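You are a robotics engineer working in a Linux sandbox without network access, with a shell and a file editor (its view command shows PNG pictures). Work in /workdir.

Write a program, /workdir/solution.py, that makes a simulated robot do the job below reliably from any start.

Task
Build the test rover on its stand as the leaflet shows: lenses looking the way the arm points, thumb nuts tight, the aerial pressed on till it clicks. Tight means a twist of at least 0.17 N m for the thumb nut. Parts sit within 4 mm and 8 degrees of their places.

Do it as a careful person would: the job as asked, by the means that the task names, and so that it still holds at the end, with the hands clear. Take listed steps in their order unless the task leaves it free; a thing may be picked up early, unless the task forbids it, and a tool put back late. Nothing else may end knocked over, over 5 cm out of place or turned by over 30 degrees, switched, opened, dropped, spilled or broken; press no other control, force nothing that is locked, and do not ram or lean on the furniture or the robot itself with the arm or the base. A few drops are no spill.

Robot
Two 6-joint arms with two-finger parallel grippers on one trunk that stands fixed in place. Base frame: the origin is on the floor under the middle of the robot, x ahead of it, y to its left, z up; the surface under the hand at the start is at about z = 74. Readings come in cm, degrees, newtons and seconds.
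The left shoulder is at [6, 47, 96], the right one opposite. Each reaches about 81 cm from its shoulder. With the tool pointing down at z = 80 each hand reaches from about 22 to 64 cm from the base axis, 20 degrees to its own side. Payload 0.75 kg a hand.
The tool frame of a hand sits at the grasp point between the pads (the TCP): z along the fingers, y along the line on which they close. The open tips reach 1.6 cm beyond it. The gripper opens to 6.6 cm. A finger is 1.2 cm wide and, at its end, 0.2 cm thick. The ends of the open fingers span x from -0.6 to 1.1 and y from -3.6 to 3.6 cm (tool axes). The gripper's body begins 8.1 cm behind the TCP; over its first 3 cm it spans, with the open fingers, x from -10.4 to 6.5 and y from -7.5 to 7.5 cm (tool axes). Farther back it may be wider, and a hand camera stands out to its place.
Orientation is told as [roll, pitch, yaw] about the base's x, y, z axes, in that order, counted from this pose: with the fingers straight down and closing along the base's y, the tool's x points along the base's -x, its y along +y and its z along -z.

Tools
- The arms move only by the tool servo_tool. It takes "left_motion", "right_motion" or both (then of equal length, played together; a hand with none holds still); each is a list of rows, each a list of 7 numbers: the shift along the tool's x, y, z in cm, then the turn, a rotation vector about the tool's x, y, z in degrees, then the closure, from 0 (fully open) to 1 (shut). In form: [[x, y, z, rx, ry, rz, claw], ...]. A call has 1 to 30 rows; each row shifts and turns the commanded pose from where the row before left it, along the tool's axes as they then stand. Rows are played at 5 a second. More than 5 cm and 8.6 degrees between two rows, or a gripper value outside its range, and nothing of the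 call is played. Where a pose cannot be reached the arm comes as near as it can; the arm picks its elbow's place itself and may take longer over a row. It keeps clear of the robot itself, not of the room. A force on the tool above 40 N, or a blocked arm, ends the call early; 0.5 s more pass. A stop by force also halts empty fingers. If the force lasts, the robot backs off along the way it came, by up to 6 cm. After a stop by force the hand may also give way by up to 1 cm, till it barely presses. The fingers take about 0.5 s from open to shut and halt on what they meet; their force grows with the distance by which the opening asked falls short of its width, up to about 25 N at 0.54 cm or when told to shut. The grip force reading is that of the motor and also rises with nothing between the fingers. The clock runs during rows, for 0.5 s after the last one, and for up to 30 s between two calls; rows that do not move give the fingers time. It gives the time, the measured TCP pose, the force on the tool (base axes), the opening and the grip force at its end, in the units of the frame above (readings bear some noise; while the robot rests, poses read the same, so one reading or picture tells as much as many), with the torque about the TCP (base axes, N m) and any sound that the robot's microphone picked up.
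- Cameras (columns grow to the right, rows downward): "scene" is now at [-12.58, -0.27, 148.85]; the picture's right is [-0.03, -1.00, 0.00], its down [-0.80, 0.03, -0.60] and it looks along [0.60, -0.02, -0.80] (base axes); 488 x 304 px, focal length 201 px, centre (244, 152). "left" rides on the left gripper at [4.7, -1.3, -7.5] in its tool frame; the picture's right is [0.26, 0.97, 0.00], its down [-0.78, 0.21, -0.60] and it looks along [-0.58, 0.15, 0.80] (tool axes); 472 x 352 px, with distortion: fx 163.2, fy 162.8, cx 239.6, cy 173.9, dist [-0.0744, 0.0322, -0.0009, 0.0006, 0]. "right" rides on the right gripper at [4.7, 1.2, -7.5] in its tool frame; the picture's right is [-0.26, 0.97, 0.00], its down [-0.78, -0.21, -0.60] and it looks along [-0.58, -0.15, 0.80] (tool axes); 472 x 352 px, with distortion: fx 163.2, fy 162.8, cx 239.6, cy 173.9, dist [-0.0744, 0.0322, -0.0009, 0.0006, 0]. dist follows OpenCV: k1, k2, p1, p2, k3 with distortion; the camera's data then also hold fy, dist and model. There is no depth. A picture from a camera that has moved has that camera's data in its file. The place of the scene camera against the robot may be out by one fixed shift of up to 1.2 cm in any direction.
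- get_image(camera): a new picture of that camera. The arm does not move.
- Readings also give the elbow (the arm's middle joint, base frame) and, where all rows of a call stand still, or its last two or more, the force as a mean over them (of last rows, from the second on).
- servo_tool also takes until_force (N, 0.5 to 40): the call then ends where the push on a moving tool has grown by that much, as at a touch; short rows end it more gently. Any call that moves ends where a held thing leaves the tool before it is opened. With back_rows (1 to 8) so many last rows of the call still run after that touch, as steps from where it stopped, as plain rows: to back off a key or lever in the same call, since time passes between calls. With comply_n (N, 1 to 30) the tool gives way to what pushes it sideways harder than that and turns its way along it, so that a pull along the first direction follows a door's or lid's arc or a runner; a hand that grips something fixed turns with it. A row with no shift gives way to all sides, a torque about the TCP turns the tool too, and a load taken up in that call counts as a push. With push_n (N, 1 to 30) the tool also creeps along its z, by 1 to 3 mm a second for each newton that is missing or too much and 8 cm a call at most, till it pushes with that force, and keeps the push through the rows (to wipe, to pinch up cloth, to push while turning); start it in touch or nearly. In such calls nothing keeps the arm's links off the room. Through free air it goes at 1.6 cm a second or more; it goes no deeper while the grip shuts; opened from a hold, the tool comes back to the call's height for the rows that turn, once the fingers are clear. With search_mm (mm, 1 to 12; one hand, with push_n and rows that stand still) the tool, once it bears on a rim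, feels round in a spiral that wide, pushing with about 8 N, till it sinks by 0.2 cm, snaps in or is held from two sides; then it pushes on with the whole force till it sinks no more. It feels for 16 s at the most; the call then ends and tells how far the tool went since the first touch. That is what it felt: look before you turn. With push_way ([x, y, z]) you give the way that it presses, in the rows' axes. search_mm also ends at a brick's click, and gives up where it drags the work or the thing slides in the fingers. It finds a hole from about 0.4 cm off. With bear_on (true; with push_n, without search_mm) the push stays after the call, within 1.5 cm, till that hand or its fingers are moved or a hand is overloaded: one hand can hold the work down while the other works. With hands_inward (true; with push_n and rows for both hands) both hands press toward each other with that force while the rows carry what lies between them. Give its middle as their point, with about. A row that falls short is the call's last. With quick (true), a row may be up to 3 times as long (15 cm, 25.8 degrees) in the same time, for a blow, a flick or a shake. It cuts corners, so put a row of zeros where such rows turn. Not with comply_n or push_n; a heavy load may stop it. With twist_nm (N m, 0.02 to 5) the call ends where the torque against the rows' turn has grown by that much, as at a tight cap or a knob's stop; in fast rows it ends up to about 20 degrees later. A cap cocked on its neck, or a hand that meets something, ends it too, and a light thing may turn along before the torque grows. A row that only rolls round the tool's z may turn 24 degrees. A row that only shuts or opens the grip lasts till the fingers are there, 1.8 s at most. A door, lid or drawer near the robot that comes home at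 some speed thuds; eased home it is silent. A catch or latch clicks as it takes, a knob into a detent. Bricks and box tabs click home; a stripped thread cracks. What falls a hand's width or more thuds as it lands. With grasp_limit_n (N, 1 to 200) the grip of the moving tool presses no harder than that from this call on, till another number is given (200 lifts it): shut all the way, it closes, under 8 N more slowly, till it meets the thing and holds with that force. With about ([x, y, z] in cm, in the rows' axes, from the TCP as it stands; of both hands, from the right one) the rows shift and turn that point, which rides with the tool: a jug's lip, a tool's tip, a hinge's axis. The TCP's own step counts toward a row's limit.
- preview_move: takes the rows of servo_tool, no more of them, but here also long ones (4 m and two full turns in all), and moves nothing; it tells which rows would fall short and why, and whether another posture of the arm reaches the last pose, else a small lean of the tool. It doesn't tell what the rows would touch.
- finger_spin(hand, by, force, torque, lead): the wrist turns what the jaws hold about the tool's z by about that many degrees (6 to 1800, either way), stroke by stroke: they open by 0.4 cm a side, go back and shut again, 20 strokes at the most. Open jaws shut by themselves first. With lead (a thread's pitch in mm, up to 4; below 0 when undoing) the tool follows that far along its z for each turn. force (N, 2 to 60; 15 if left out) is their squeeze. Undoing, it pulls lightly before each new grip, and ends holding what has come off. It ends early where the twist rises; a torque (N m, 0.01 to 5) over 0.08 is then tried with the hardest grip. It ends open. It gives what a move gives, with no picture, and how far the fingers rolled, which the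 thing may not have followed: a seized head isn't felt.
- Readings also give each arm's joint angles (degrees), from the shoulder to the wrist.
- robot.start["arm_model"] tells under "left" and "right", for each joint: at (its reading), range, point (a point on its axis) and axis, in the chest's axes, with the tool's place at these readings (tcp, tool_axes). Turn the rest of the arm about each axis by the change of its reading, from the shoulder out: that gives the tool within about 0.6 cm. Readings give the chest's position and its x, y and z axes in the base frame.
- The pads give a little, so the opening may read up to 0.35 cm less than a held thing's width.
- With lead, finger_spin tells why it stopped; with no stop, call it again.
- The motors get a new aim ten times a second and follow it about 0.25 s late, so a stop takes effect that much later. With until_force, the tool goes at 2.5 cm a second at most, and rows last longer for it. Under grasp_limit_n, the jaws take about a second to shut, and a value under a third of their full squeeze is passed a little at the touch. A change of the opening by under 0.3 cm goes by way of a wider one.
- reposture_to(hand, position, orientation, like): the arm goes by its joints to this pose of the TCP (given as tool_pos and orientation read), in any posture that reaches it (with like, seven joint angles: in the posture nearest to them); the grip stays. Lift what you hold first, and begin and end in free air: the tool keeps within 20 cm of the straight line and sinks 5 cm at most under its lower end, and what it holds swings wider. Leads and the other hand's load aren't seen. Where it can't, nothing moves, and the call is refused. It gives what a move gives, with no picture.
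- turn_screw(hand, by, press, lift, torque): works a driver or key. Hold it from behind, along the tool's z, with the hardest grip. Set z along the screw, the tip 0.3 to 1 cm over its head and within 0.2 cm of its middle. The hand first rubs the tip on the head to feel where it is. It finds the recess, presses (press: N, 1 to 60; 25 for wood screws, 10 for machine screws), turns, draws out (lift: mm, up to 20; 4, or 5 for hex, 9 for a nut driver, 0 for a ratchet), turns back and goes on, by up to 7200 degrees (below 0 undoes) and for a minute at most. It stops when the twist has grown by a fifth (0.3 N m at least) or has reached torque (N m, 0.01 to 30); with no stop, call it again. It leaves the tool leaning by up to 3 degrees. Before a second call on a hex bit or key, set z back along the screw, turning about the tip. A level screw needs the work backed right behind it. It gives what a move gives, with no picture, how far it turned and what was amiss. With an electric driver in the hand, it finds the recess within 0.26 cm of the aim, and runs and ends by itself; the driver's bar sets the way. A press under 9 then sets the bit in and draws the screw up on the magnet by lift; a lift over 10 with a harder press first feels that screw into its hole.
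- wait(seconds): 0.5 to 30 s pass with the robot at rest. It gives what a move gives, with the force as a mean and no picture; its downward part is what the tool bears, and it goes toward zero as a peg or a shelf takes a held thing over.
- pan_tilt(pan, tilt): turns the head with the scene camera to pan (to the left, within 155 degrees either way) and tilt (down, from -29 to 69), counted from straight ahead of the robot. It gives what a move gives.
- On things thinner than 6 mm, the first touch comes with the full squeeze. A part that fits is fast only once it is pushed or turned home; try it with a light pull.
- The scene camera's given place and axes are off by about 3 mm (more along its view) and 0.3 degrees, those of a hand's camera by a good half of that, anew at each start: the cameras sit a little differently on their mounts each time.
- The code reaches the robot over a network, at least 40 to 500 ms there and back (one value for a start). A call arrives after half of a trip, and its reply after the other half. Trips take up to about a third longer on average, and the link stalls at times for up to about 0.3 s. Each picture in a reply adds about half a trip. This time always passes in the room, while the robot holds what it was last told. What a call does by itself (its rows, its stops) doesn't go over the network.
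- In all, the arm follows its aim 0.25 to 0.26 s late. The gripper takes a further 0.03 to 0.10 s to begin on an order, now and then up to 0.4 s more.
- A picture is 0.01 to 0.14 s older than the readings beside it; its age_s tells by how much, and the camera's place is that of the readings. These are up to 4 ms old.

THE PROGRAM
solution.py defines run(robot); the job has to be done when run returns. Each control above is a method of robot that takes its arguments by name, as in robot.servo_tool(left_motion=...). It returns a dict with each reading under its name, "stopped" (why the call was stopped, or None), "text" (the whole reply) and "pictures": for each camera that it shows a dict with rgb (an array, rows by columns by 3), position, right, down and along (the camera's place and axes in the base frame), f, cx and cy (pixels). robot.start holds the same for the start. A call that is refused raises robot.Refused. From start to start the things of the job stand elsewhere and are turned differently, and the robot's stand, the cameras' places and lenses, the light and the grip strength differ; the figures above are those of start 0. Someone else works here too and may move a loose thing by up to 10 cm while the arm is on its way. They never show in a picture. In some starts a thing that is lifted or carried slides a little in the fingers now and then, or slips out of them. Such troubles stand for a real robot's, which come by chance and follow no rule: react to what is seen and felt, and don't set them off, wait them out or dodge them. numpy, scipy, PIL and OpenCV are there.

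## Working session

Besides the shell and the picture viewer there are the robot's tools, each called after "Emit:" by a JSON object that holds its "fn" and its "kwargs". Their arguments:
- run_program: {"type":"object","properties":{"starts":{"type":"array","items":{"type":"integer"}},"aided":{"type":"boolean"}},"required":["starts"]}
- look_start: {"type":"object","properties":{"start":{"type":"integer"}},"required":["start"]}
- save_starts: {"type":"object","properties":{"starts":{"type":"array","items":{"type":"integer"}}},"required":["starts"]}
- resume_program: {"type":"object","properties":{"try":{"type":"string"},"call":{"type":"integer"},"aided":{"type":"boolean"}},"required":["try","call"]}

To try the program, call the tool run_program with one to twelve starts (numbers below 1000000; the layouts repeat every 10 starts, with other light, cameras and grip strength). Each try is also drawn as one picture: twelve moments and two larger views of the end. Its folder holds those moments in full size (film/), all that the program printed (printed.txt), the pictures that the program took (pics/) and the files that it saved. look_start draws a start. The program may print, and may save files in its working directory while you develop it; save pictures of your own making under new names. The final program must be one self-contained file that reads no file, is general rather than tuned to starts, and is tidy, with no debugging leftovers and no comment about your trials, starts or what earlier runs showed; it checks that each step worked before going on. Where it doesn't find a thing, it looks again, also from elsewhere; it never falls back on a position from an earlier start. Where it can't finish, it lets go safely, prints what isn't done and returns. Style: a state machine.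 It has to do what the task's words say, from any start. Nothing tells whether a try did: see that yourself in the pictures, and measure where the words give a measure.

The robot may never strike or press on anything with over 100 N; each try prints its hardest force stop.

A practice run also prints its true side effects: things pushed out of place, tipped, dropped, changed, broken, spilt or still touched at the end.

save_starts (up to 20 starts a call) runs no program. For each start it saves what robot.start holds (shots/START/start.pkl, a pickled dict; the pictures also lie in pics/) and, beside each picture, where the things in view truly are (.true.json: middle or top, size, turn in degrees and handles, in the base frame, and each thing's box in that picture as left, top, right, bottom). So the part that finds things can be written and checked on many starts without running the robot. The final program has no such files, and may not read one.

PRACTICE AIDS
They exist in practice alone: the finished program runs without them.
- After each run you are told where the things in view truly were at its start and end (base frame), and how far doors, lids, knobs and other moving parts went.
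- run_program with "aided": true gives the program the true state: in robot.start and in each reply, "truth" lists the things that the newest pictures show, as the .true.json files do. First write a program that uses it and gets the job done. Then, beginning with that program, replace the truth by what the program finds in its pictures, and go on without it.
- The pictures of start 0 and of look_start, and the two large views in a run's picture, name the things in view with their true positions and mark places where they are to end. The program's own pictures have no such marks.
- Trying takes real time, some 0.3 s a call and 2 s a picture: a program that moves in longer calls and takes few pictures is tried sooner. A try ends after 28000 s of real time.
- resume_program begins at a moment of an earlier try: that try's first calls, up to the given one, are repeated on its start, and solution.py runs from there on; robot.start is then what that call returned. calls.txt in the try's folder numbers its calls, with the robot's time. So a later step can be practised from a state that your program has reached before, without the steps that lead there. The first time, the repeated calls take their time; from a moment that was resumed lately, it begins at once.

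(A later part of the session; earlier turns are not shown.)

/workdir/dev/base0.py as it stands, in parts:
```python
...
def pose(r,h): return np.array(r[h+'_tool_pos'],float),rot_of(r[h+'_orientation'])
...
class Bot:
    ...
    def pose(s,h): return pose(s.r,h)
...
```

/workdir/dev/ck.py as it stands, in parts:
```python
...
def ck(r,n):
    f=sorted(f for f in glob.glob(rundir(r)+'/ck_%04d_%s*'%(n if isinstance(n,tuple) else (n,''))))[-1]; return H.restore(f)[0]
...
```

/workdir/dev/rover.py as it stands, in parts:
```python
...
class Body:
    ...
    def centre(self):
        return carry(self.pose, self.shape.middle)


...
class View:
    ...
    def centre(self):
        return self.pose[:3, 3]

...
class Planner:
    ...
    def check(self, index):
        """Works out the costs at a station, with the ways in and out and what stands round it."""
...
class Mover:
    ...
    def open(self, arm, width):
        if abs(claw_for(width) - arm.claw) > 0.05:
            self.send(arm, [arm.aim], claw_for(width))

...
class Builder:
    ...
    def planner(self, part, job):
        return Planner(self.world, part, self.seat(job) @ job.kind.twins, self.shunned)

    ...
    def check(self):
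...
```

```bash
cd /workdir; cat src/60_world.py src/70_plan.py src/78_scout.py
```

```text
# ---------------------------------------------------------------- what the robot believes

RESTING = spread((0.4, 0.4, 2), (0.15, 0.15, 0.07))
PER_PICTURE = spread(0.15, 0.015)


class World:
    """The poses of the parts and the errors of the arms, with their joint doubt (a Kalman filter)."""

    def __init__(self, arms, base=np.eye(4)):
        self.fixed = [Body(model.__name__, Shape(model()), np.eye(4))
                      for model in (table_model, stand_model, rack_model, holders_model)]
        self.beyond = [Body("beyond", Shape([solid], 5), np.eye(4)) for solid in keep_out(base)]
        self.arms, self.parts, self.slots, self.doubt = arms, [], {}, np.zeros((0, 0))
        for arm in arms:
            self.restart(arm, arm.DOUBT)

    def restart(self, thing, doubt):
        """Gives a thing a doubt that is not bound up with that of others."""
        if thing not in self.slots:
            self.slots[thing] = slice(len(self.doubt), len(self.doubt) + len(doubt))
            self.doubt = block_diag(self.doubt, doubt)
        slot = self.slots[thing]
        self.doubt[slot], self.doubt[:, slot] = 0, 0
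        self.doubt[slot, slot] = doubt

    def add(self, part, doubt):
        self.parts.append(part)
        self.restart(part, doubt)

    def remove(self, part):
        gone = self.slots.pop(part)
        self.parts.remove(part)
        self.doubt = np.delete(np.delete(self.doubt, gone, 0), gone, 1)
        for thing, slot in self.slots.items():
            if slot.start > gone.start:
                self.slots[thing] = slice(slot.start - 6, slot.stop - 6)

    def lacks(self, kind):
        return sum(job.kind is kind for step in LEAFLET for job in step) - sum(part.kind is kind for part in self.parts)

    def loosen(self, parts, doubt):
        """Allows for a motion that the parts may have made together."""
        gearing = np.zeros((len(self.doubt), 6))
        for part in parts:
            gearing[self.slots[part]] = np.eye(6)
            gearing[self.slots[part]][3:, :3] = skew(parts[0].centre - part.centre)
        self.doubt += gearing @ doubt @ gearing.T

    def holder(self, part):
        return next((arm for arm in self.arms if part and arm.part is part), None)

    def other(self, arm):
        return self.arms[arm is self.arms[0]]

    def obstacles(self, *without):
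        return self.fixed + self.beyond + [part for part in self.parts if part not in without]

    def follow_hands(self):
        for arm in self.arms:
            if arm.part:
                arm.part.pose = arm.tool @ inverse(arm.grip)

    def forget_drift(self, arm):
        kept = np.exp(-0.02 - abs(arm.joints - arm.seen_at).max() / 60)
        slot = slice(self.slots[arm].stop - 6, self.slots[arm].stop)
        arm.errors[-1] *= kept
        self.doubt[slot] *= kept
        self.doubt[:, slot] *= kept
        self.doubt[slot, slot] += (1 - kept ** 2) * arm.DRIFT
        arm.seen_at = arm.joints

    def view_from(self, arm, picture):
        arm.read_picture(picture)
        for each in self.arms:
            self.forget_drift(each)
        self.follow_hands()
        _, tool, camera = arm.frames(arm.joints)
        view, other = View(picture, camera), self.other(arm)
        view.hide_fingers(inverse(tool) @ camera, arm.width, 5)
        view.hide_balls(*other.balls(other.joints, other.width))
        return view

    def observe(self, arm, view):
        """Learns from a hand's picture. Gives its contour, or None where it fits nowhere."""
        first = Contour(view, self.fixed + self.parts, (), 1, 6)
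        counts = np.bincount(first.owner, minlength=len(first.bodies))[len(self.fixed):]
        parts = [part for part, count in zip(self.parts, counts) if count > 8]
        gearing = np.zeros((6 + 6 * len(parts), len(self.doubt)))
        gearing[:6, self.slots[arm]] = arm.sway(2, view.centre)
        for rows, part in zip(gearing[6:].reshape(-1, 6, len(self.doubt)), parts):
            holder = self.holder(part)
            rows[:, self.slots[part]] = np.kron(np.eye(2), holder.tool[:3, :3] if holder else np.eye(3))
            if holder:
                rows[:, self.slots[holder]] = holder.sway(1, part.centre)
        tries = []
        for extra in (0, 0.05, 0.3, 0.3, 1):
            doubt = self.doubt.copy()
            doubt[self.slots[arm], self.slots[arm]] += extra * arm.DOUBT
            before = gearing @ doubt @ gearing.T + np.kron(np.eye(1 + len(parts)), PER_PICTURE)
            fit = Fit([view] + parts, before)
            contour = fit.run(first)
            tries.append((contour.backing()[0] - 0.05 * (extra > 0), view.pose, doubt, before, fit, contour))
            fit.undo()
            if tries[-1][0] > 0.65:
                break
        backing, pose, doubt, before, fit, contour = max(tries, key=lambda found: found[0])
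        if backing < 0.5:
            return None
        gain = doubt @ gearing.T @ fit.stiffness
        doubt -= gain @ (before - fit.doubt) @ gain.T
        view.pose, self.doubt = pose, (doubt + doubt.T) / 2
        self.correct(gain @ fit.twists)
        for part in parts:
            backing, count = contour.backing(part)
            if count > 20:
                part.misses = part.misses + (backing < 0.35) if backing < 0.55 else 0
        return contour

    def correct(self, change):
        for part in self.parts:
            holder, twist = self.holder(part), change[self.slots[part]]
            if holder:
                holder.grip = holder.grip @ inverse(screw(twist, carry(inverse(holder.grip), part.shape.middle)))
            else:
                part.pose = screw(twist, part.centre) @ part.pose
        for arm in self.arms:
            arm.errors += change[self.slots[arm]].reshape(5, 6)
        self.follow_hands()


# ---------------------------------------------------------------- planning

STAND_OFF = 6
OVER_ALL = 15
HERE, SEAT, REST, AIR = range(4)
Station = namedtuple("Station", "role pose cost")
# One hand takes the part with this grip and opening, and brings it to the station.
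Stage = namedtuple("Stage", "arm grip width station")


class Trouble(Exception):
    """A step did not work."""


def lift_for(world, part, pose):
    """How far a part has to go up from a pose till it is clear of all else."""
    heights = np.arange(3, 9)
    points = carry(frame(position=np.outer(heights, EZ)) @ pose, part.shape.hull)
    return heights[(clearance(world.obstacles(part), points, 0, 1.5) - 0.1 * heights).argmax()]


def hand_gaps(bodies, tools, widths, enough=1):
    centres = hand_balls(0)[:, :3] + np.multiply.outer(widths, (hand_balls(1) - hand_balls(0))[:, :3])
    return clearance(bodies, carry(tools, centres), hand_balls(0)[:, 3], enough)


def crowding(gaps, least=0.05):
    return np.where(gaps > least, 4 * np.clip(1 - gaps, 0, 1) ** 3, np.inf)


def resting_poses(world, part, ghosts=()):
    """Poses in which a part can be left on a free stretch of the mat."""
    shape, poses, (beds, chances) = part.shape, [], part.shape.beds
    bed = np.eye(4) if part.kind.stands else beds[(beds[:, 2, :3] @ part.pose[2, :3] + 2 * chances).argmax()]
    bed = shift(*-carry(bed, shape.middle)[:2]) @ bed
    radius = norm(carry(bed, shape.hull)[:, :2], axis=1).max()
    for y in range(-42, 43, 6):
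        spots = np.array([(x, y + d, 4) for x in np.arange(radius - 21, 0, 2) for d in (-2, 0, 2)])
        room = clearance(world.obstacles(part)[1:] + list(ghosts), spots[:, None] - np.outer((0, 3), EZ), radius, 6)
        if room.max() > (3.5 if ghosts else 1.5):
            poses += list(shift(*spots[room.argmax(), :2]) @ turn(EZ, np.arange(0, 360 / len(part.kind.twins), 45)) @ bed)
    return poses


class Planner:
    """Finds the cheapest way for a part to one of its seats, by way of other grips where need be.

    Between two grips the part stands on the mat or goes from hand to hand. Costs are first
    guessed from reach alone; those along the best way are then worked out, till it stays the best.
    """

    def __init__(self, world, part, seats, shunned, ghosts=()):
        self.world, self.part, self.holder = world, part, world.holder(part)
        self.bodies = world.obstacles(part) + list(ghosts)
        self.grips, self.widths, self.grip_costs = part.kind.grips
        for grip in shunned:
            unlike = angle_between(self.grips, grip) / 30 + norm(self.grips[:, :3, 3] - grip[:3, 3], axis=1) / 3
            self.grip_costs = self.grip_costs + 4 * np.exp(-unlike ** 2)
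        if self.holder:
            self.grips = np.concatenate([self.grips, [self.holder.grip]])
            self.widths, self.grip_costs = np.r_[self.widths, self.holder.width], np.r_[self.grip_costs, np.inf]
        self.stations, self.costs = [], np.zeros((0, 2, len(self.grips)), np.float32)
        self.checked, self.paired = set(), set()
        self.add([Station(HERE, part.pose, 0)] + [Station(SEAT, seat, 0) for seat in seats])

    def add(self, stations):
        self.stations += stations
        guesses = [[self.guess(arm, station) for arm in self.world.arms] for station in stations]
        self.costs = np.concatenate([self.costs, np.float32(guesses)])

    def guess(self, arm, station):
        tools, costs = station.pose @ self.grips, np.full(len(self.grips), np.inf)
        if station.role == AIR:
            fitting = tools[:, :3, 2] @ unit((self.world.other(arm).root - arm.root)[:3, 3]) > 0.45
            costs[fitting] = 0
        else:
            sight = unit(tools[:, :3, :3] @ arm.mount[:3, 3])[:, 2]
            fitting = (tools[:, 2, 2] < 0.1) & (sight > 0)
            costs[fitting] = (2 * (1 - sight ** 2) + 2 * (1 + tools[:, 2, 2]) + abs(tools[:, 2, 1]))[fitting]
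        costs[fitting] += strain(arm.solve(tools[fitting]))
        return costs

    def check(self, index):
        """Works out the costs at a station, with the ways in and out and what stands round it."""
        station, bodies = self.stations[index], self.bodies
        lift = 0 if station.role == AIR else lift_for(self.world, self.part, station.pose)
        for arm, costs in zip(self.world.arms, self.costs[index]):
            live = np.flatnonzero(np.isfinite(costs))
            tools, gaps = station.pose @ self.grips[live], np.ones(len(live))
            least = np.where(np.isfinite(self.grip_costs[live]), 0.05, -0.3)
            joints, openings = arm.solve(tools), np.minimum(self.widths[live] + PLAY, WIDE_OPEN)
            for back, up in ((0, 0), (STAND_OFF, 0), (0, lift), (2, 0), (4, 0), (0, lift / 2)):
                now = np.flatnonzero((gaps > least) & np.isfinite(costs[live]))
                moved = shift(z=up) @ tools[now] @ shift(z=-back)
                gaps[now] = np.minimum(gaps[now], hand_gaps(bodies, moved, openings[now]))
                there = arm.solve(moved)
                swing = abs(there - joints[now]).max(1)
                costs[live[now]] += 0.15 * strain(there) + np.where(swing < 50, 0, np.inf)
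            costs[live] += crowding(gaps, least)
        self.checked.add(index)

    @cached_property
    def pairs(self):
        """The costs of two grips at once."""
        points, ways = np.float32(self.grips[:, :3, 3]), np.float32(self.grips[:, :3, 2])
        facing = ways @ ways.T
        return np.where((cdist(points, points) > 2.5) & (facing < 0.3), 1 + facing, np.float32(np.inf))

    def pair(self, giver):
        own = hand_balls(self.widths[giver] + PLAY)
        for taker in np.flatnonzero(np.isfinite(self.pairs[giver])):
            other = hand_balls(self.widths[taker] + PLAY)
            gaps = cdist(carry(self.grips[giver], own[:, :3]), carry(self.grips[taker], other[:, :3]))
            self.pairs[giver, taker] += crowding((gaps - own[:, 3:] - other[:, 3]).min() / 2.5, 0.3)
        self.paired.add(giver)

    def stopovers(self):
        shape, bodies = self.part.shape, self.bodies
        stations = [Station(REST, pose, 5) for pose in resting_poses(self.world, self.part) if self.part.kind.stands]
        middle = (self.world.arms[0].root + self.world.arms[1].root)[:3, 3] / 2
        for ahead, height, yaw in ((30, 15, 0), (34, 16, 45), (38, 20, 22), (32, 23, 67)):
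            for rotation in Rotation.create_group("O").as_matrix():
                pose = (shift(middle[0] + ahead, middle[1], height) @ turn(EZ, yaw) @ turn(EY, yaw / 2)
                        @ frame(rotation) @ shift(*-shape.middle))
                if clearance(bodies, carry(pose, shape.hull), 0, 3) > 2.5:
                    stations.append(Station(AIR, pose, 6 + height / 10))
        return stations

    def regrip(self, held):
        """From the costs of holding the part, those after a regrip, and where each comes from."""
        arrive, found = self.costs + held, []
        spots = np.unique(np.round(carry(self.grips, 0.7 * EZ) / 3), axis=0, return_inverse=True)[1]
        for index, station in enumerate(self.stations):
            if station.role == REST:
                found.append((index, *np.unravel_index(arrive[index].argmin(), held.shape)))
            for side in (0, 1) if station.role == AIR else ():
                live = np.flatnonzero(np.isfinite(arrive[index, side]))
                live = live[np.argsort(arrive[index, side, live])]
                found += [(index, side, grip) for grip in live[np.sort(np.unique(spots[live], return_index=True)[1])[:4]]]
        after, origins = np.full_like(held, np.inf), np.zeros(held.shape + (3,), int)
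        for index, side, grip in found:
            costs = self.costs[index] + (arrive[index, side, grip] + self.stations[index].cost)
            if self.stations[index].role == AIR:
                costs[side], costs[1 - side] = np.inf, costs[1 - side] + self.pairs[grip]
            better = costs < after
            after[better], origins[better] = costs[better], (index, side, grip)
        return after + np.float32(self.grip_costs), origins

    def cheapest(self, regrips):
        """The cost of the best way with so many regrips, and its stations, arms and grips."""
        while True:
            held, trail = self.costs[0] + np.float32(self.grip_costs), []
            if self.holder:
                held[:], held[self.world.arms.index(self.holder), -1] = np.inf, 0
            for _ in range(regrips):
                held, origins = self.regrip(held)
                trail.append(origins)
            totals = self.costs[1:1 + sum(station.role == SEAT for station in self.stations)] + held
            if np.isinf(totals.min()):
                return np.inf, []
            way = [np.add(np.unravel_index(totals.argmin(), totals.shape), (1, 0, 0))]
            for origins in reversed(trail):
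                way.insert(0, origins[tuple(way[0][1:])])
            stations = {index for index, _, _ in way} - self.checked
            givers = {grip for index, _, grip in way if self.stations[index].role == AIR} - self.paired
            if not stations and not givers:
                return totals.min(), way
            for index in stations:
                self.check(index)
            for giver in givers:
                self.pair(giver)

    def pick_cost(self):
        self.check(0)
        return (self.costs[0] + self.grip_costs).min()

    def route(self, most=3):
        """The cost and the stages of the best way."""
        best = np.inf, []
        if not self.holder:
            self.check(0)
        for regrips in range(most + 1):
            if regrips == 1:
                self.add(self.stopovers())
            best = min(best, self.cheapest(regrips), key=lambda found: found[0])
            if best[0] < 15 * (regrips + 1):
                break
        return best[0], [Stage(self.world.arms[side], self.grips[grip], self.widths[grip], self.stations[index])
                         for index, side, grip in best[1]]


def free_path(world, arm, goal):
    """Joint angles by way of which an arm gets to the goal without touching anything."""
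    bodies, other = world.obstacles(arm.part), world.other(arm)
    others, sizes = other.balls(other.joints, other.width)

    def shortfall(stops):
        joints = np.vstack([np.linspace(a, b, 3 + int((abs(b - a) / (1.5, 1.5, 2, 4, 4, 8)).sum()))
                            for a, b in zip(stops, stops[1:])])
        centres, radii = arm.balls(joints, arm.width, True)
        gaps = clearance(bodies, centres, radii, 2.5)
        for n in np.flatnonzero(cdist(centres[:, 0], others).min(1) < 35):
            gaps[n] = min(gaps[n], (cdist(centres[n], others) - sizes - radii[:, None]).min())
        gone = np.r_[0, norm(np.diff(centres, axis=0), axis=2).mean(1).cumsum()]
        return (np.minimum(np.minimum(gaps[0] + 0.2 * gone, gaps[-1] + 0.2 * (gone[-1] - gone)), 2.5) - gaps).max()

    start, up = arm.joints, np.array([0, -1, -0.3, 0, 0, 0])
    ways = [[start, goal]] + [[start, start + a * up, goal + b * up, goal] for a, b in sorted(
        itertools.product((3, 7, 12, 20), repeat=2), key=sum)]
    ways += [[start] + [np.clip(end + RANDOM.uniform(0, 15) * up + RANDOM.normal(0, (5, 4, 8, 10, 12, 10)),
                                LOWEST, HIGHEST) for end in (start, goal)] + [goal] for _ in range(60)]
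    shortfalls = []
    for way in ways:
        shortfalls.append(shortfall(way))
        if shortfalls[-1] < 0.3:
            break
    if min(shortfalls) > 1.8:
        raise Trouble("no free path")
    return ways[np.argmin(shortfalls)][1:]


def vantage(world, arm, point, distance, before=()):
    """Joint angles from which the hand's camera has a clear sight of a point, away from places before."""
    directions = unit(EZ + RANDOM.normal(0, (0.4, 0.4, 0), (60, 3)))
    eyes, bodies = point + distance * directions, world.obstacles(arm.part)
    hidden = clearance(bodies, point + directions[:, None] * np.arange(4, distance)[:, None], 0, 1) < 0.5
    costs = 8 * (1 - directions[:, 2]) + 5 * hidden + 4 * np.exp(-cdist(eyes, np.reshape(before, (-1, 3))) / 10).sum(1)
    cameras = np.array([shift(*eye) @ inverse(upright(direction)) for eye, direction in zip(eyes, directions)])
    tools = cameras[:, None] @ turn(EZ, range(0, 360, 20)) @ turn(EX, 158) @ inverse(arm.mount)
    joints = arm.solve(tools)
    costs = (costs[:, None] + strain(joints) + abs(joints - arm.joints).max(-1) / 60 + 3 * tools[..., 0, 1] ** 2
             + np.where(tools[..., 2, 3] > OVER_ALL, 0, np.inf)).ravel()
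    for goal in joints.reshape(-1, 6)[np.argsort(costs)[:np.isfinite(costs).sum()]]:
        if clearance(bodies, *arm.balls(goal, arm.width, True), 3) > 2.5:
            return goal
    return None


def widest_swing(world, nut, opening):
    """The arm, and its tool's poses about the nut, for the best clockwise stroke round the nut's axis."""
    found = []
    for arm, tilt in itertools.product(world.arms, range(-60, 61, 10)):
        height = -0.1 + 0.85 * np.cos(np.radians(tilt)) + 0.7 * abs(np.sin(np.radians(tilt)))
        grips = shift(z=height) @ turn(EZ, -np.arange(0, 720, 6)) @ turn(EY, 180 + tilt) @ PAD @ shift(z=-0.8)
        tools = shift(*nut.pose[:3, 3]) @ grips
        joints = arm.solve(tools)
        good = ((strain(joints) < 4) & (abs(np.gradient(joints, axis=0)).max(1) < 16)
                & (hand_gaps(world.obstacles(nut), shift(z=0.2) @ tools, opening) > 0.25))
        ends = np.flatnonzero(np.diff(np.r_[0, good, 0])).reshape(-1, 2)
        found += [(min(last - first, 40) - abs(tilt) / 8, arm, grips[first:last][:46]) for first, last in ends]
    merit, arm, grips = max(found, key=lambda swing: swing[0], default=(0, None, ()))
    if len(grips) < 5:
        raise Trouble("no room to turn the nut")
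    return arm, grips


class Scout:
    """Looks for parts with the hands' cameras, and adds them to the world."""

    BY_SIZE = CHASSIS, DECK, WING, LEG, BATTERY, COMPUTER, CORER, DISH, MAST, WHIP, HEAD, NUT
    ROUND = (-16, 10), (4, 12), (4, 38), (-6, 26), (-16, 40)

    def __init__(self, mover):
        self.mover, self.world, self.hints = mover, mover.world, []

    def view(self, point, distance, before=()):
        """A list with one view of a point, or an empty one."""
        free = [arm for arm in self.world.arms if not arm.part]
        for arm in sorted(free, key=lambda arm: norm(arm.root[:3, 3] - point) + 0.3 * norm(arm.tool[:3, 3] - point)):
            goal = vantage(self.world, arm, point, distance, [view.centre for view in before])
            if goal is not None:
                self.mover.park(self.world.other(arm))
                self.mover.travel(arm, goal)
                self.mover.open(arm, WIDE_OPEN)
                contour = self.mover.look(arm)
                return [contour.view] if contour else []
        return []

    def admit(self, kind, sighting):
        upside_down = kind is NUT and sighting.pose[2, 2] < 0
        part = Part(kind, flipped(kind.shape, sighting.pose)[0] if upside_down else sighting.pose)
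        self.world.add(part, 4 * sighting.doubt + spread(0.5, 0.05))
        return part

    def sweep(self):
        """Looks over the whole bench for all that is missing."""
        views = [view for side in (1, -1) for x, y in self.ROUND
                 for view in self.view(RANDOM.normal((x, side * y, 1), (1, 2, 0)), 31)]
        evidence = [Evidence(view, self.world.obstacles()) for view in views]
        for kind in self.BY_SIZE if views else ():
            while self.world.lacks(kind):
                sighting = sight(kind, evidence)
                if not (sighting and sighting.sure):
                    self.hints += [Part(kind, sighting.pose)] if sighting else []
                    break
                part = self.admit(kind, sighting)
                for each in evidence:
                    each.cover(part)

    def follow_up(self):
        """Looks closely where a part was half seen, and where one that was known is no longer seen."""
        for part in [part for part in self.world.parts if part.misses > 1 and not part.job]:
            self.world.remove(part)
            self.hints.append(part)
        while self.hints:
            hint = self.hints.pop()
            part = self.world.lacks(hint.kind) and self.inspect(hint)
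            if part:
                part.moves = hint.moves

    def inspect(self, hint):
        """Looks closely, from several sides, for a part that may be near this one. Gives it, or None."""
        views, evidence, sighting = [], [], None
        for distance in (24, 23, 27, 33):
            near = sighting and sighting.sure
            views += self.view(carry(sighting.pose if near else hint.pose, hint.shape.middle), distance, views)
            evidence += [Evidence(view, self.world.obstacles()) for view in views[len(evidence):]]
            if len(views) > 1:
                sighting = sight(hint.kind, evidence, [hint.pose])
                if sighting and sighting.sure and (near or sighting.backing > 0.75):
                    break
        return self.admit(hint.kind, sighting) if sighting and sighting.sure else None

    def find_in_hand(self, arm, view):
        """Tries other ways in which the part may lie between the fingers. Tells whether one fits better."""
        part, evidence = arm.part, [Evidence(view, self.world.obstacles(arm.part))]
        pads = arm.tool @ inverse(PAD) @ shift(z=0.6)
        slips = RANDOM.normal(0, (0.03, 0.5, 0.06, 0.4, 0.02, 0.5), (3000, 6)) * RANDOM.uniform(0.2, 1.5, (3000, 1))
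        poses = pads @ screw(slips) @ inverse(pads) @ part.pose
        poses = distinct(part.kind, poses[np.argsort(-evidence[0].quick_scores(part.shape, poses))], 4, 8)
        poses = [*poses, *flipped(part.shape, part.pose)[:3 * (part.kind is not NUT)]]
        kept, *others = (examine(part.kind, pose, spread(3, 0.15), evidence) for pose in (part.pose, *poses))
        best = max(others, key=lambda sighting: sighting.score)
        if best.backing < max(kept.backing + 0.1, 0.6) or best.score < kept.score:
            return False
        part.pose, arm.grip = best.pose, inverse(best.pose) @ arm.tool
        return True
```

```bash
cd /workdir; cat dev/harness.py; cat dev/sm dev/lg; cat dev/see.py
```

```text
# development wrapper: logging, truth-based finding, checkpoints
import sys,os,pickle,time,json,glob,traceback; sys.path.insert(0,'/workdir/dev')
from rover import *
import rover
np.set_printoptions(precision=2,suppress=True,linewidth=220)
K={'rover chassis':CHASSIS,'wheel leg':LEG,'rover battery':BATTERY,'rover computer':COMPUTER,'rover deck':DECK,'solar wing':WING,'camera mast':MAST,'camera head':HEAD,'dish aerial':DISH,'coring arm':CORER,'thumb nut':NUT,'whip aerial':WHIP}
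KINDS={k.name:k for k in list(K.values())+[NUT,WHIP]}
T0=time.time(); G={'n':0,'pic':0,'truth':None,'B':None,'t':0}; LOG=[]
def say(*a): print('[%d %ds %ds]'%(G['n'],G['t'],time.time()-T0),*a,flush=True)
class Spy:
    def __init__(s,r): s.r=r; s.start=r.start; s.Refused=r.Refused
    def __getattr__(s,k):
        def f(**a):
            r=getattr(s.r,k)(**a); G['n']+=1; G['t']=r.get('time',G['t'])
            if r.get('truth'):
                old=[t for t in G['truth'] or [] if t['name'] not in [x['name'] for x in r['truth']] or (t['name'] in('wheel leg','solar wing') and t not in r['truth'])]; G['truth']=r['truth']+old[:30]
            if k=='get_image': G['last']=r['pictures'][a['camera']]
            if r.get('stopped'): say('STOPPED',r['stopped'])
            odd=[l for l in r['text'].split('\n') if l and not l.startswith(('left_','right_','time','chest','head pan','left joints','right joints','truth','stops so far','stopped in'))]
            if odd and k!='get_image': say('TEXT',odd)
            return r
        return f
def tw(a,b,p): t=twist_between(a,b,p); return np.r_[np.degrees(t[:3]).round(1),t[3:]]
def true_of(part):
    c=[t for t in G['truth'] or [] if K.get(t['name']) is part.kind]
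    if not c or G['B'] is None: return ''
    p=carry(G['B'],part.centre); t=min(c,key=lambda t:norm(t['centre']-p))
    return 'est-true %s yaw %.0f/%.0f tilt %.0f/%.0f'%(p-t['centre'],np.degrees(np.arctan2(part.pose[1,0],part.pose[0,0])),t['yaw'],np.degrees(np.arccos(min(1,part.pose[2,2]))),t['tilt'])
def wrap(cls,name):
    def deco(f):
        old=getattr(cls,name); setattr(cls,name,lambda s,*a,**k:f(old,s,*a,**k))
    return deco
@wrap(Mover,'send')
def _(old,s,arm,aims,*a,**k):
    q0,a0=arm.joints,arm.aim
    try: return old(s,arm,aims,*a,**k)
    finally: LOG.append(dict(n=G['n'],side=arm.side,q0=q0,a0=a0,aims=np.array(aims),q=arm.joints,held=arm.part and arm.part.name,by=sys._getframe(2).f_code.co_name,F=s.reply[arm.side+'_contact_force'],M=s.reply[arm.side+'_moment']))
def force(s,arm): return 'F%s M%s'%(np.round(s.reply[arm.side+'_contact_force']).astype(int),np.array(s.reply[arm.side+'_moment']))
for nm in('slide','settle'):
    def f(old,s,arm,tool,*a,nm=nm,**k):
        r=old(s,arm,tool,*a,**k); say('   ',nm,arm.side[0],'err',tw(tool,arm.tool,a[0] if nm=='settle' else tool[:3,3]),force(s,arm),seat_err()); return r
    wrap(Mover,nm)(f)
def seat_err():
    b=G['builder']
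    if not b.part or not b.job: return ''
    e=tw(b.nearest_seat(b.job,b.part.pose),b.part.pose,b.part.pose[:3,3]); return 'seat%s'%e if norm(e[3:5])<2 else ''
@wrap(Mover,'wiggle')
def _(old,s,arm,*a): old(s,arm,*a); say('    wiggle',a,force(s,arm),seat_err())
@wrap(Mover,'press')
def _(old,s,arm,p,n): old(s,arm,p,n); say('    press',n,force(s,arm),seat_err())
@wrap(Mover,'travel')
def _(old,s,arm,q): old(s,arm,q); say('    travel',arm.side,q.round().astype(int),'dq',arm.joints-q)
OBSERVE=World.observe
@wrap(World,'observe')
def _(old,s,arm,view):
    b=G.get('builder'); part=b and b.part; p0=view.pose; q0=part and part.pose; c=old(s,arm,view); G['pic']+=1
    say('    look',G['pic'],arm.side,'none' if c is None else '%.2f'%c.backing()[0],'cam %.1f %.2f'%(angle_between(p0,view.pose),norm(p0[:3,3]-view.centre)),
        *(['%.2f/%d'%c.backing(part),'moved',tw(q0,part.pose,part.centre),true_of(part)] if part and c and part in c.bodies else []))
    pickle.dump(dict(pic=G['last'],side=arm.side,pose=view.pose,prior=p0,open=np.packbits(view.open),tool=arm.tool,width=arm.width,n=G['n'],truth=G['truth'],B=G['B'],focus=part and part in s.parts and s.parts.index(part),
        parts=[(p.name,p.pose,bool(s.holder(p)),p.job is not None) for p in s.parts]),open('p%03d.pkl'%G['pic'],'wb'))
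    return c
@wrap(Planner,'route')
def _(old,s,most=3):
    t=time.time(); c,r=old(s,most)
    if most: say('  route %.1f (%.1fs)'%(c,time.time()-t),[(x.arm.side,float(x.width),'HERE SEAT REST AIR'.split()[x.station.role],'tilt %.0f'%np.degrees(np.arccos(-(x.station.pose@x.grip)[2,2]))) for x in r])
    return c,r
class P(pickle.Pickler):
    def persistent_id(s,o):
        if isinstance(o,Spy): return ('robot',)
        if isinstance(o,Kind): return ('kind',o.name)
        if isinstance(o,Shape): return ('shape',next((k for k,v in KINDS.items() if v.shape is o),None))
class U(pickle.Unpickler):
    def persistent_load(s,i): return G.get('robot') if i[0]=='robot' else KINDS[i[1]] if i[0]=='kind' else i[1] and KINDS[i[1]].shape
def restore(f):
    b,state,g=U(open(f,'rb')).load(); G.update(g); w=World([],b.world.arms[0].root@inverse(b.world.arms[0].shoulder)); b.world.fixed,b.world.beyond=w.fixed,w.beyond; G['builder']=b
    for o in b.world.parts+[b]:
        if o.job: o.job=min((j for st in LEAFLET for j in st if j.kind is o.job.kind),key=lambda j:abs(j.x-o.job.x)+abs(j.y-o.job.y))
    return b,getattr(b,state)
def watch(b):
    for nm in 'survey choose search inspect plan pick hand_over set_down fit tighten click check recover finish'.split():
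        if hasattr(Builder,nm):
            def f(old,s,*a,nm=nm):
                if s.world and not a: P(open('ck_%04d_%s.pkl'%(G['n'],nm),'wb')).dump((s,nm,{k:G[k] for k in('n','pic','B')}))
                say(nm.upper(),s.part and s.part.name,s.job and s.job[2:4],*a)
                if G.get('stop') and G['stop'](s,nm): return None
                r=old(s,*a)
                if nm=='check' and s.part.job: say('  SEATED?',s.part.name,tw(s.nearest_seat(s.job,s.part.pose),s.part.pose,s.part.pose[:3,3]))
                return r
            wrap(Builder,nm)(f)
@wrap(Scout,'admit')
def _(old,s,kind,g):
    p=old(s,kind,g); say('  admit',kind.name,p.centre.round(1),'%.2f'%g.backing,true_of(p) or 'up %.2f'%p.pose[2,2]); return p
def truth_of(s):
    seen={}
    for c in ['scene','left','right']:
        for t in json.load(open(f'/workdir/shots/{s%10}/pics/000_{c}.true.json'))['things']: seen[(t['name'],tuple(t['centre']))]=t
    return list(seen.values())
def bench_of(s):
    d=[t for t in truth_of(s) if t['name']=='rover deck'][0]['centre']; return shift(d[0]-4.5,d[1]+34,75)
def world_of(s,start):
    Bi=inverse(bench_of(s)); w=World([Arm(h,start,Bi) for h in('left','right')],Bi)
    for t in truth_of(s):
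        k=K[t['name']]; w.add(Part(k,Bi@shift(*t['centre'])@turn(EZ,t['yaw'])@turn(EY,t['tilt'])@shift(*-k.shape.middle)),RESTING); w.parts[-1].odd=t['tilt']>0
    return w
def tr(t):
    say('TROUBLE',t,'in',[f.name for f in traceback.extract_tb(t.__traceback__) if 'rover' in f.filename][1:])
    G['tr']=G.get('tr',0)+1
    if G['tr']>G.get('most',99): raise SystemError
rover.DEV_TROUBLE=tr; rover.DEV_SAY=say
@wrap(Scout,'find_in_hand')
def _(old,s,arm,v):
    g=arm.grip; r=old(s,arm,v); say('    in_hand',r,tw(np.eye(4),inverse(g)@arm.grip,np.zeros(3)),np.array([d[0] for d in DEV[-5:]])); return r
def main(robot,begin=None,resume=None,stop=None):
    G['robot']=spy=Spy(robot); G['stop']=stop; s=int(os.getcwd().split('start')[-1].split('_')[0]); G['B']=bench_of(s); G['s']=s
    watch(None)
    try:
        if resume: b,state=restore(resume)
        else: G['builder']=b=Builder(spy); state=None
        if begin: state=begin(b) or state
        b.run(state or b.survey)
    except Exception: print(traceback.format_exc()[-1500:])
    pickle.dump(LOG,open('moves.pkl','wb')); say('END cpu %.0f'%time.process_time()); print(' '*G.get('pad',3000))
def skipping(skip):
    old=Builder.open_steps; Builder.open_steps=lambda s:[st for st in old(s) if not any(st[0] in LEAFLET[i] for i in skip)]
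def side_view(b,o,p,elev,dist=13,seen=()):
    C=frame(Rotation.random(9000,random_state=1).as_matrix(),p)@shift(z=-dist)@turn(EX,-18); q=o.solve(C@inverse(o.mount)); d=unit(C[:,:3,3]-p)
    c=strain(q)+abs(q-o.joints).max(1)/100+10*abs(d[:,2]-elev)+sum(4*np.maximum(d@e,0)**2 for e in seen)
    for i in np.argsort(c)[:300]:
        if np.isfinite(c[i]) and clearance(b.world.obstacles(),*o.balls(q[i],6.6),3)>1.5: b.mover.open(o,6.6); b.mover.travel(o,q[i]); b.mover.look(o); say('SHOWN',G['pic']); return d[i]
def by_truth(b):
    b.world=world_of(G['s'],b.robot.start); b.mover=Mover(b.robot,b.world)
    b.scout=Scout(b.mover)
    for a in b.world.arms: b.mover.anchor(a); b.mover.look(a)
    return b.choose
#!/bin/bash
# sm run : short summary of a run
cd /workdir/dev; ./lg $1 ${2:-0} ${3:-99999} 150 | grep -E "TROUBLE|TEXT|SEATED|END|SEARCH|in_hand True|${4:-XXX}" | grep -v "stops so far"
d=$(ls -d /workdir/runs/${1%%s*}*start${1##*s} | tail -1); grep -v "^\[" $d/printed.txt | grep -v "^ *$" | tail -${5:-7} | cut -c1-160
#!/bin/bash
# lg run from to
d=$(ls -d /workdir/runs/${1%%s*}*start${1##*s} | tail -1)
awk -v a=$2 -v b=$3 '{n=substr($1,2)+0} /^\[/ && n>=a && n<=b' $d/printed.txt | sed -E 's/^\[([0-9]+) [0-9]+s [0-9]+s\]/\1/; s/ +/ /g; s/\[ /[/g; s/ \]/]/g; s/([ [-])0\.([0-9])/\1.\2/g' | cut -c1-${4:-170}
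# see.py run ids... [c=half] [d=0] [S=scale] [n=cols] [N=size] [at=x,y,z] [top=rows]
from dv import *
KINDS={k.name:k for k in vars(rover).copy().values() if isinstance(k,Kind)}
def rundir(r): return r if '/' in r else sorted(glob.glob('/workdir/runs/*start'+r[1:]) if r[0]=='s' else glob.glob('/workdir/runs/'+r+'*'))[-1]
W=World([])
def pic(run,i):
    d=load('%s/p%03d.pkl'%(run,i)); v=View(d['pic'],d['pose']); v.open=np.unpackbits(d['open']).reshape(v.open.shape); v.d=d
    return v,[Part(KINDS[p[0]],p[1]) for p in d['parts']]
if __name__=='__main__':
    o=dict(a.split('=') for a in sys.argv if '=' in a); a=[a for a in sys.argv[1:] if '=' not in a]; run=rundir(a[0]); ims=[]
    for i in a[1:]:
        if ':' in i: r,i=i.split(':'); run=rundir(r)
        v,parts=pic(run,int(i)); f=v.d['focus']; crop=None
        if 'c' in o: crop=(eval(o['at']) if 'at' in o else carry(parts[f].pose,eval(o['lp'])) if 'lp' in o else parts[f].centre,float(o['c']),int(o.get('N',400)))
        S=float(o.get('S',1.5)) if not crop else min(8,crop[2]/(2*crop[1]*v.focal/abs(v.project(np.array(crop[0],float))[1])))
        im=overlay(v,W.fixed+parts,S=S,crop=crop,dots=o.get('d')!='0')
        if not crop: im=im[:int(S*int(o.get('top',260)))].copy()
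        ims.append(lab(im,i))
    sheet(ims,min(len(ims),int(o.get('n',4 if 'c' in o else 2))))
```

```bash
cd /workdir/dev; ./py see.py 025_start0 59 c=3 N=700 d=0; cp ../tmp/a.png ../tmp/b.png; ./py see.py 025_start0 59 c=3 N=700; python3 -c "
from PIL import Image
a=Image.open('/workdir/tmp/a.png');b=Image.open('/workdir/tmp/b.png');c=Image.new('RGB',(a.width*2,a.height));c.paste(b,(0,0));c.paste(a,(a.width,0));c.save('/workdir/tmp/a.png')"; ls /workdir/runs/025_start0 | head -30; tail -40 /workdir/runs/025_start0/printed.txt | cut -c1-200 | grep -v '^ *$' | tail -12
```

```text
calls.txt
ck_0176_check.pkl
ck_0183_tighten.pkl
ck_0294_choose.pkl
ck_0294_inspect.pkl
ck_0300_choose.pkl
ck_0300_inspect.pkl
ck_0300_plan.pkl
ck_0300_recover.pkl
ck_0304_choose.pkl
ck_0304_inspect.pkl
ck_0304_plan.pkl
ck_0304_recover.pkl
ck_0308_choose.pkl
ck_0308_inspect.pkl
ck_0308_plan.pkl
ck_0308_recover.pkl
ck_0312_choose.pkl
ck_0312_inspect.pkl
ck_0312_plan.pkl
ck_0312_recover.pkl
ck_0316_choose.pkl
ck_0316_inspect.pkl
ck_0316_plan.pkl
ck_0316_recover.pkl
ck_0320_choose.pkl
ck_0320_inspect.pkl
ck_0320_plan.pkl
ck_0320_recover.pkl
ck_0324_choose.pkl
[324 674s 504s] TROUBLE no way to bring it there in ['plan']
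[324 674s 504s] RECOVER thumb nut (-8.6, 0)
[324 674s 504s] CHOOSE thumb nut (-8.6, 0)
[324 674s 504s] FINISH None (-8.6, 0)
[325 680s 507s]     travel right [   0  -25  100    0  100 -137] dq [-0.01 -0.49 -0.96 -0.02  0.58 -0.28]
Not done: 1 x thumb nut
Not done: 2 x solar wing
Not done: 1 x mast
Not done: 1 x red aerial
Not done: 1 x dish
Not done: 1 x camera head
[325 680s 507s] END cpu 19
```

View /workdir/tmp/a.png

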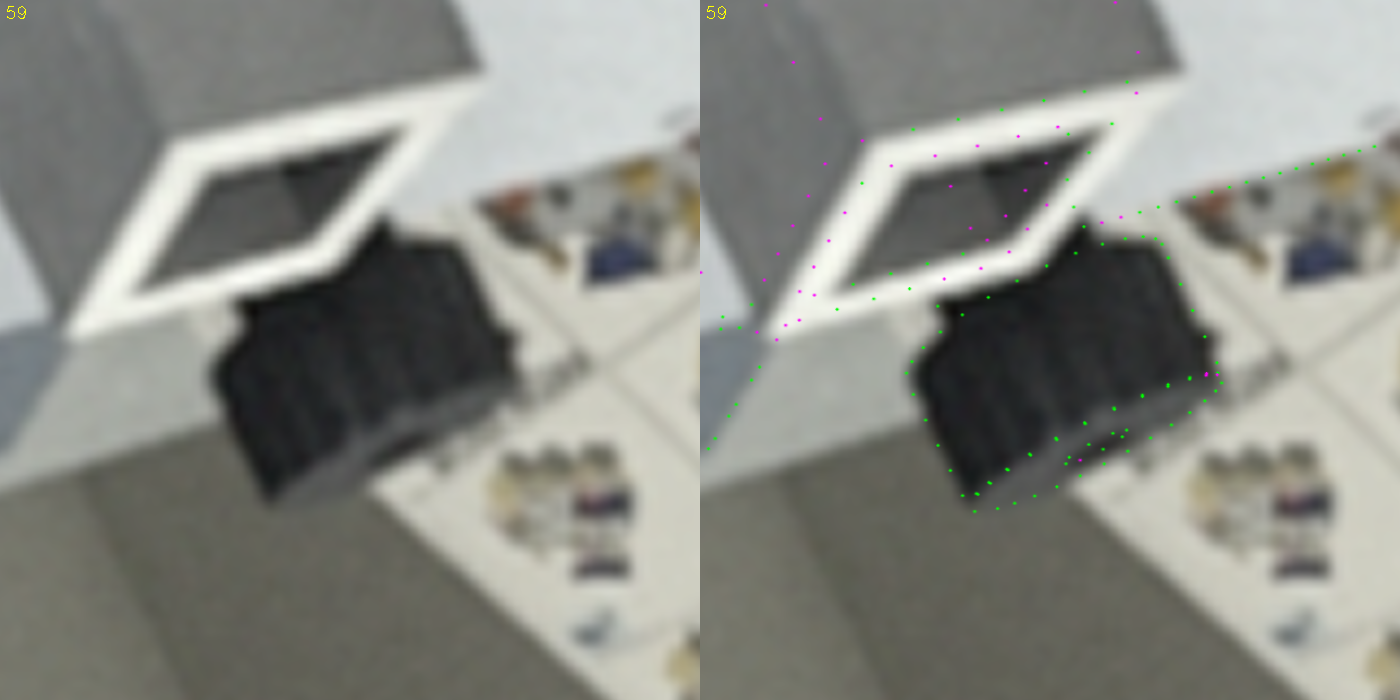

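```bash
cd /workdir/dev; cat ck.py ed.py | head -70; cat > /tmp/t.py <<'E'
from ck import *
b=ck('025_start0',(300,'plan'))
p=b.part; print(p.pose.round(2), b.aside)
pl=b.planner(p,b.job)
print(np.isfinite(pl.costs[0]).sum(1), pl.costs[0].min(1))
pl.check(0); print(np.isfinite(pl.costs[0]).sum(1), pl.costs[0].min(1))
for q in b.world.parts: print(q.name,q.centre.round(1),round(q.pose[2,2],2))
E
./py /tmp/t.py; ./lg 022s0 0 60 | grep -E "admit|CHOOSE|PLAN|route"
```

```text
from see import *
import harness as H
def ck(r,n):
    f=sorted(f for f in glob.glob(rundir(r)+'/ck_%04d_%s*'%(n if isinstance(n,tuple) else (n,''))))[-1]; return H.restore(f)[0]
def near(b,arm,q=None,width=None,k=3):
    c,r=arm.balls(arm.joints if q is None else q,width or arm.width); T=arm.frames(arm.joints if q is None else q)[1]; out=[]
    for o in b.world.obstacles():
        g=clearance([o],c[:,None],r[:,None],9); i=g.argmin(); out.append((round(float(g[i]),2),o.name,carry(inverse(T),c[i]).round(1).tolist(),carry(inverse(o.pose),c[i]).round(1).tolist()))
    return sorted(out)[:k]
import glob,re
def path(k): return glob.glob(f'/workdir/src/{k}*.py')[0] if str(k)[0].isdigit() else f'/workdir/dev/{k}.py'
def rep(k,a,b):
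    f=path(k); s=open(f).read(); assert s.count(a)==1,(k,s.count(a),a); open(f,'w').write(s.replace(a,b))
def span(s,name):
    lo=0
    for nm in name.split('.'):
        m=re.compile(r'^( *)(def|class) '+nm+r'\b',re.M).search(s,lo); assert m,name; lo=m.start()
    ind=len(m.group(1)); e=re.compile(r'\n\s*\n(?= {0,%d}\S)|\n(?= {0,%d}\S)|\n*\Z'%(ind,ind)).search(s,m.end())
    return lo,e.start()
def fn(k,name,new):
    f=path(k); s=open(f).read(); a,b=span(s,name); new=new.strip('\n')
    open(f,'w').write(s[:a]+new+s[b:] if new else s[:a].rstrip('\n')+s[b:])
def after(k,name,new):
    f=path(k); s=open(f).read(); a,b=span(s,name); open(f,'w').write(s[:b]+('\n\n' if s[a]==' ' else '\n\n\n')+new.strip('\n')+s[b:])
if __name__=='__main__':
    import sys
    for n in sys.argv[1:]:
        for f in sorted(glob.glob('/workdir/src/*.py')):
            s=open(f).read()
            try: a,b=span(s,n); print(s[a:b])
            except AssertionError: pass
[[-0.33 -0.94 -0.   11.94]
 [ 0.94 -0.33 -0.    1.91]
 [ 0.   -0.    1.   -0.03]
 [ 0.    0.    0.    1.  ]] False
[ 0 39] [ inf 1.87]
[0 0] [inf inf]
solar wing [ -8.6 -24.5   1.6] 1.0
solar wing [ -8.6 -39.    1.6] 1.0
wheel leg [ 0.9 32.   5.3] 1.0
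wheel leg [ 7.1 24.   5.2] 1.0
wheel leg [ 7.1 32.   5.3] 1.0
wheel leg [-2.5 49.4  3.8] 1.0
battery [-11.5 -10.6   1.5] 1.0
computer [-17.6 -35.7   1.5] 1.0
coring arm [-20.2 -15.9   0.9] -0.02
dish [-23.7  -4.1   1.4] 1.0
mast [-16.9  15.9   5.8] 1.0
red aerial [-17.   -8.    4.1] 1.0
camera head [-21.9   6.3   1.6] 1.0
chassis [-0.4 -1.2  7.6] 1.0
wheel leg [-6.6 20.1  2.2] -0.31
deck [-0.4 -0.5 10.3] 1.0
thumb nut [-0.3 -9.1 10.1] 1.0
thumb nut [11.9  1.9  0.9] 1.0
27 admit chassis [-14.1 31.4 3.2] .91 est-true [.04 .05 .06] yaw -90/-90 tilt 0/0
27 admit deck [4.4 -34.1 1.3] .96 est-true [-.09 -.07 .01] yaw -90/-90 tilt 0/0
27 admit solar wing [-8.7 -24.5 1.7] .81 est-true [-.01 .02 -.01] yaw -90/-90 tilt 0/0
27 admit solar wing [-8.8 -39. 1.7] .83 est-true [-.1 .01 .02] yaw -90/-90 tilt 0/0
27 admit wheel leg [.8 32. 5.4] .84 est-true [-.03 .01 -.03] yaw -90/-90 tilt 0/0
27 admit wheel leg [7.3 24.1 5.3] .77 est-true [.06 .08 -.06] yaw 89/90 tilt 0/0
27 admit wheel leg [7.3 32. 5.3] .77 est-true [.1 -.03 -.09] yaw 90/90 tilt 1/0
27 admit wheel leg [-2.5 49.4 3.7] .93 est-true [.02 .06 -.11] yaw -22/-22 tilt 0/0
27 admit wheel leg [-5.5 21.6 3.8] .89 est-true [.03 .03 -.13] yaw -174/-174 tilt 60/61
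27 admit battery [-11.4 -10.6 1.5] .93 est-true [.09 -.02 -.05] yaw 124/-56 tilt 0/0
27 admit computer [-17.7 -35.7 1.5] .92 est-true [.05 -.03 -.04] yaw 82/82 tilt 0/0
27 admit coring arm [-20.2 -16. .9] .94 est-true [.02 -.05 .01] yaw 7/116 tilt 90/90
27 admit dish [-23.7 -4.1 1.] .88 est-true [-.02 0. -.27] yaw 56/-112 tilt 1/0
27 admit mast [-17. 16. 5.7] .85 est-true [0. -.03 -.05] yaw -1/-90 tilt 1/0
27 admit red aerial [-17. -7.9 4.] .91 up 1.00
27 admit camera head [-21.9 6.3 1.6] .90 est-true [.01 .04 -.06] yaw 167/167 tilt 0/0
27 admit thumb nut [12.1 2. .5] .94 up -1.00
27 admit thumb nut [7.7 -11.6 .9] .86 up 1.00
27 CHOOSE None None
40 admit chassis [-14. 31.3 3.1] .95 est-true [.07 .05 .05] yaw -90/-90 tilt 0/0
40 PLAN chassis (-.44, -.48)
40 route 5.5 (0.0s) [('right', .3, 'SEAT', 'tilt 30')]
52 CHOOSE chassis (-.44, -.48)
57 admit chassis [-14.5 31.8 3.2] .93 est-true [-.01 -.01 .05] yaw -91/-91 tilt 0/0
57 PLAN chassis (-.44, -.48)
57 route 7.7 (0.0s) [('right', .3, 'SEAT', 'tilt 30')]
```

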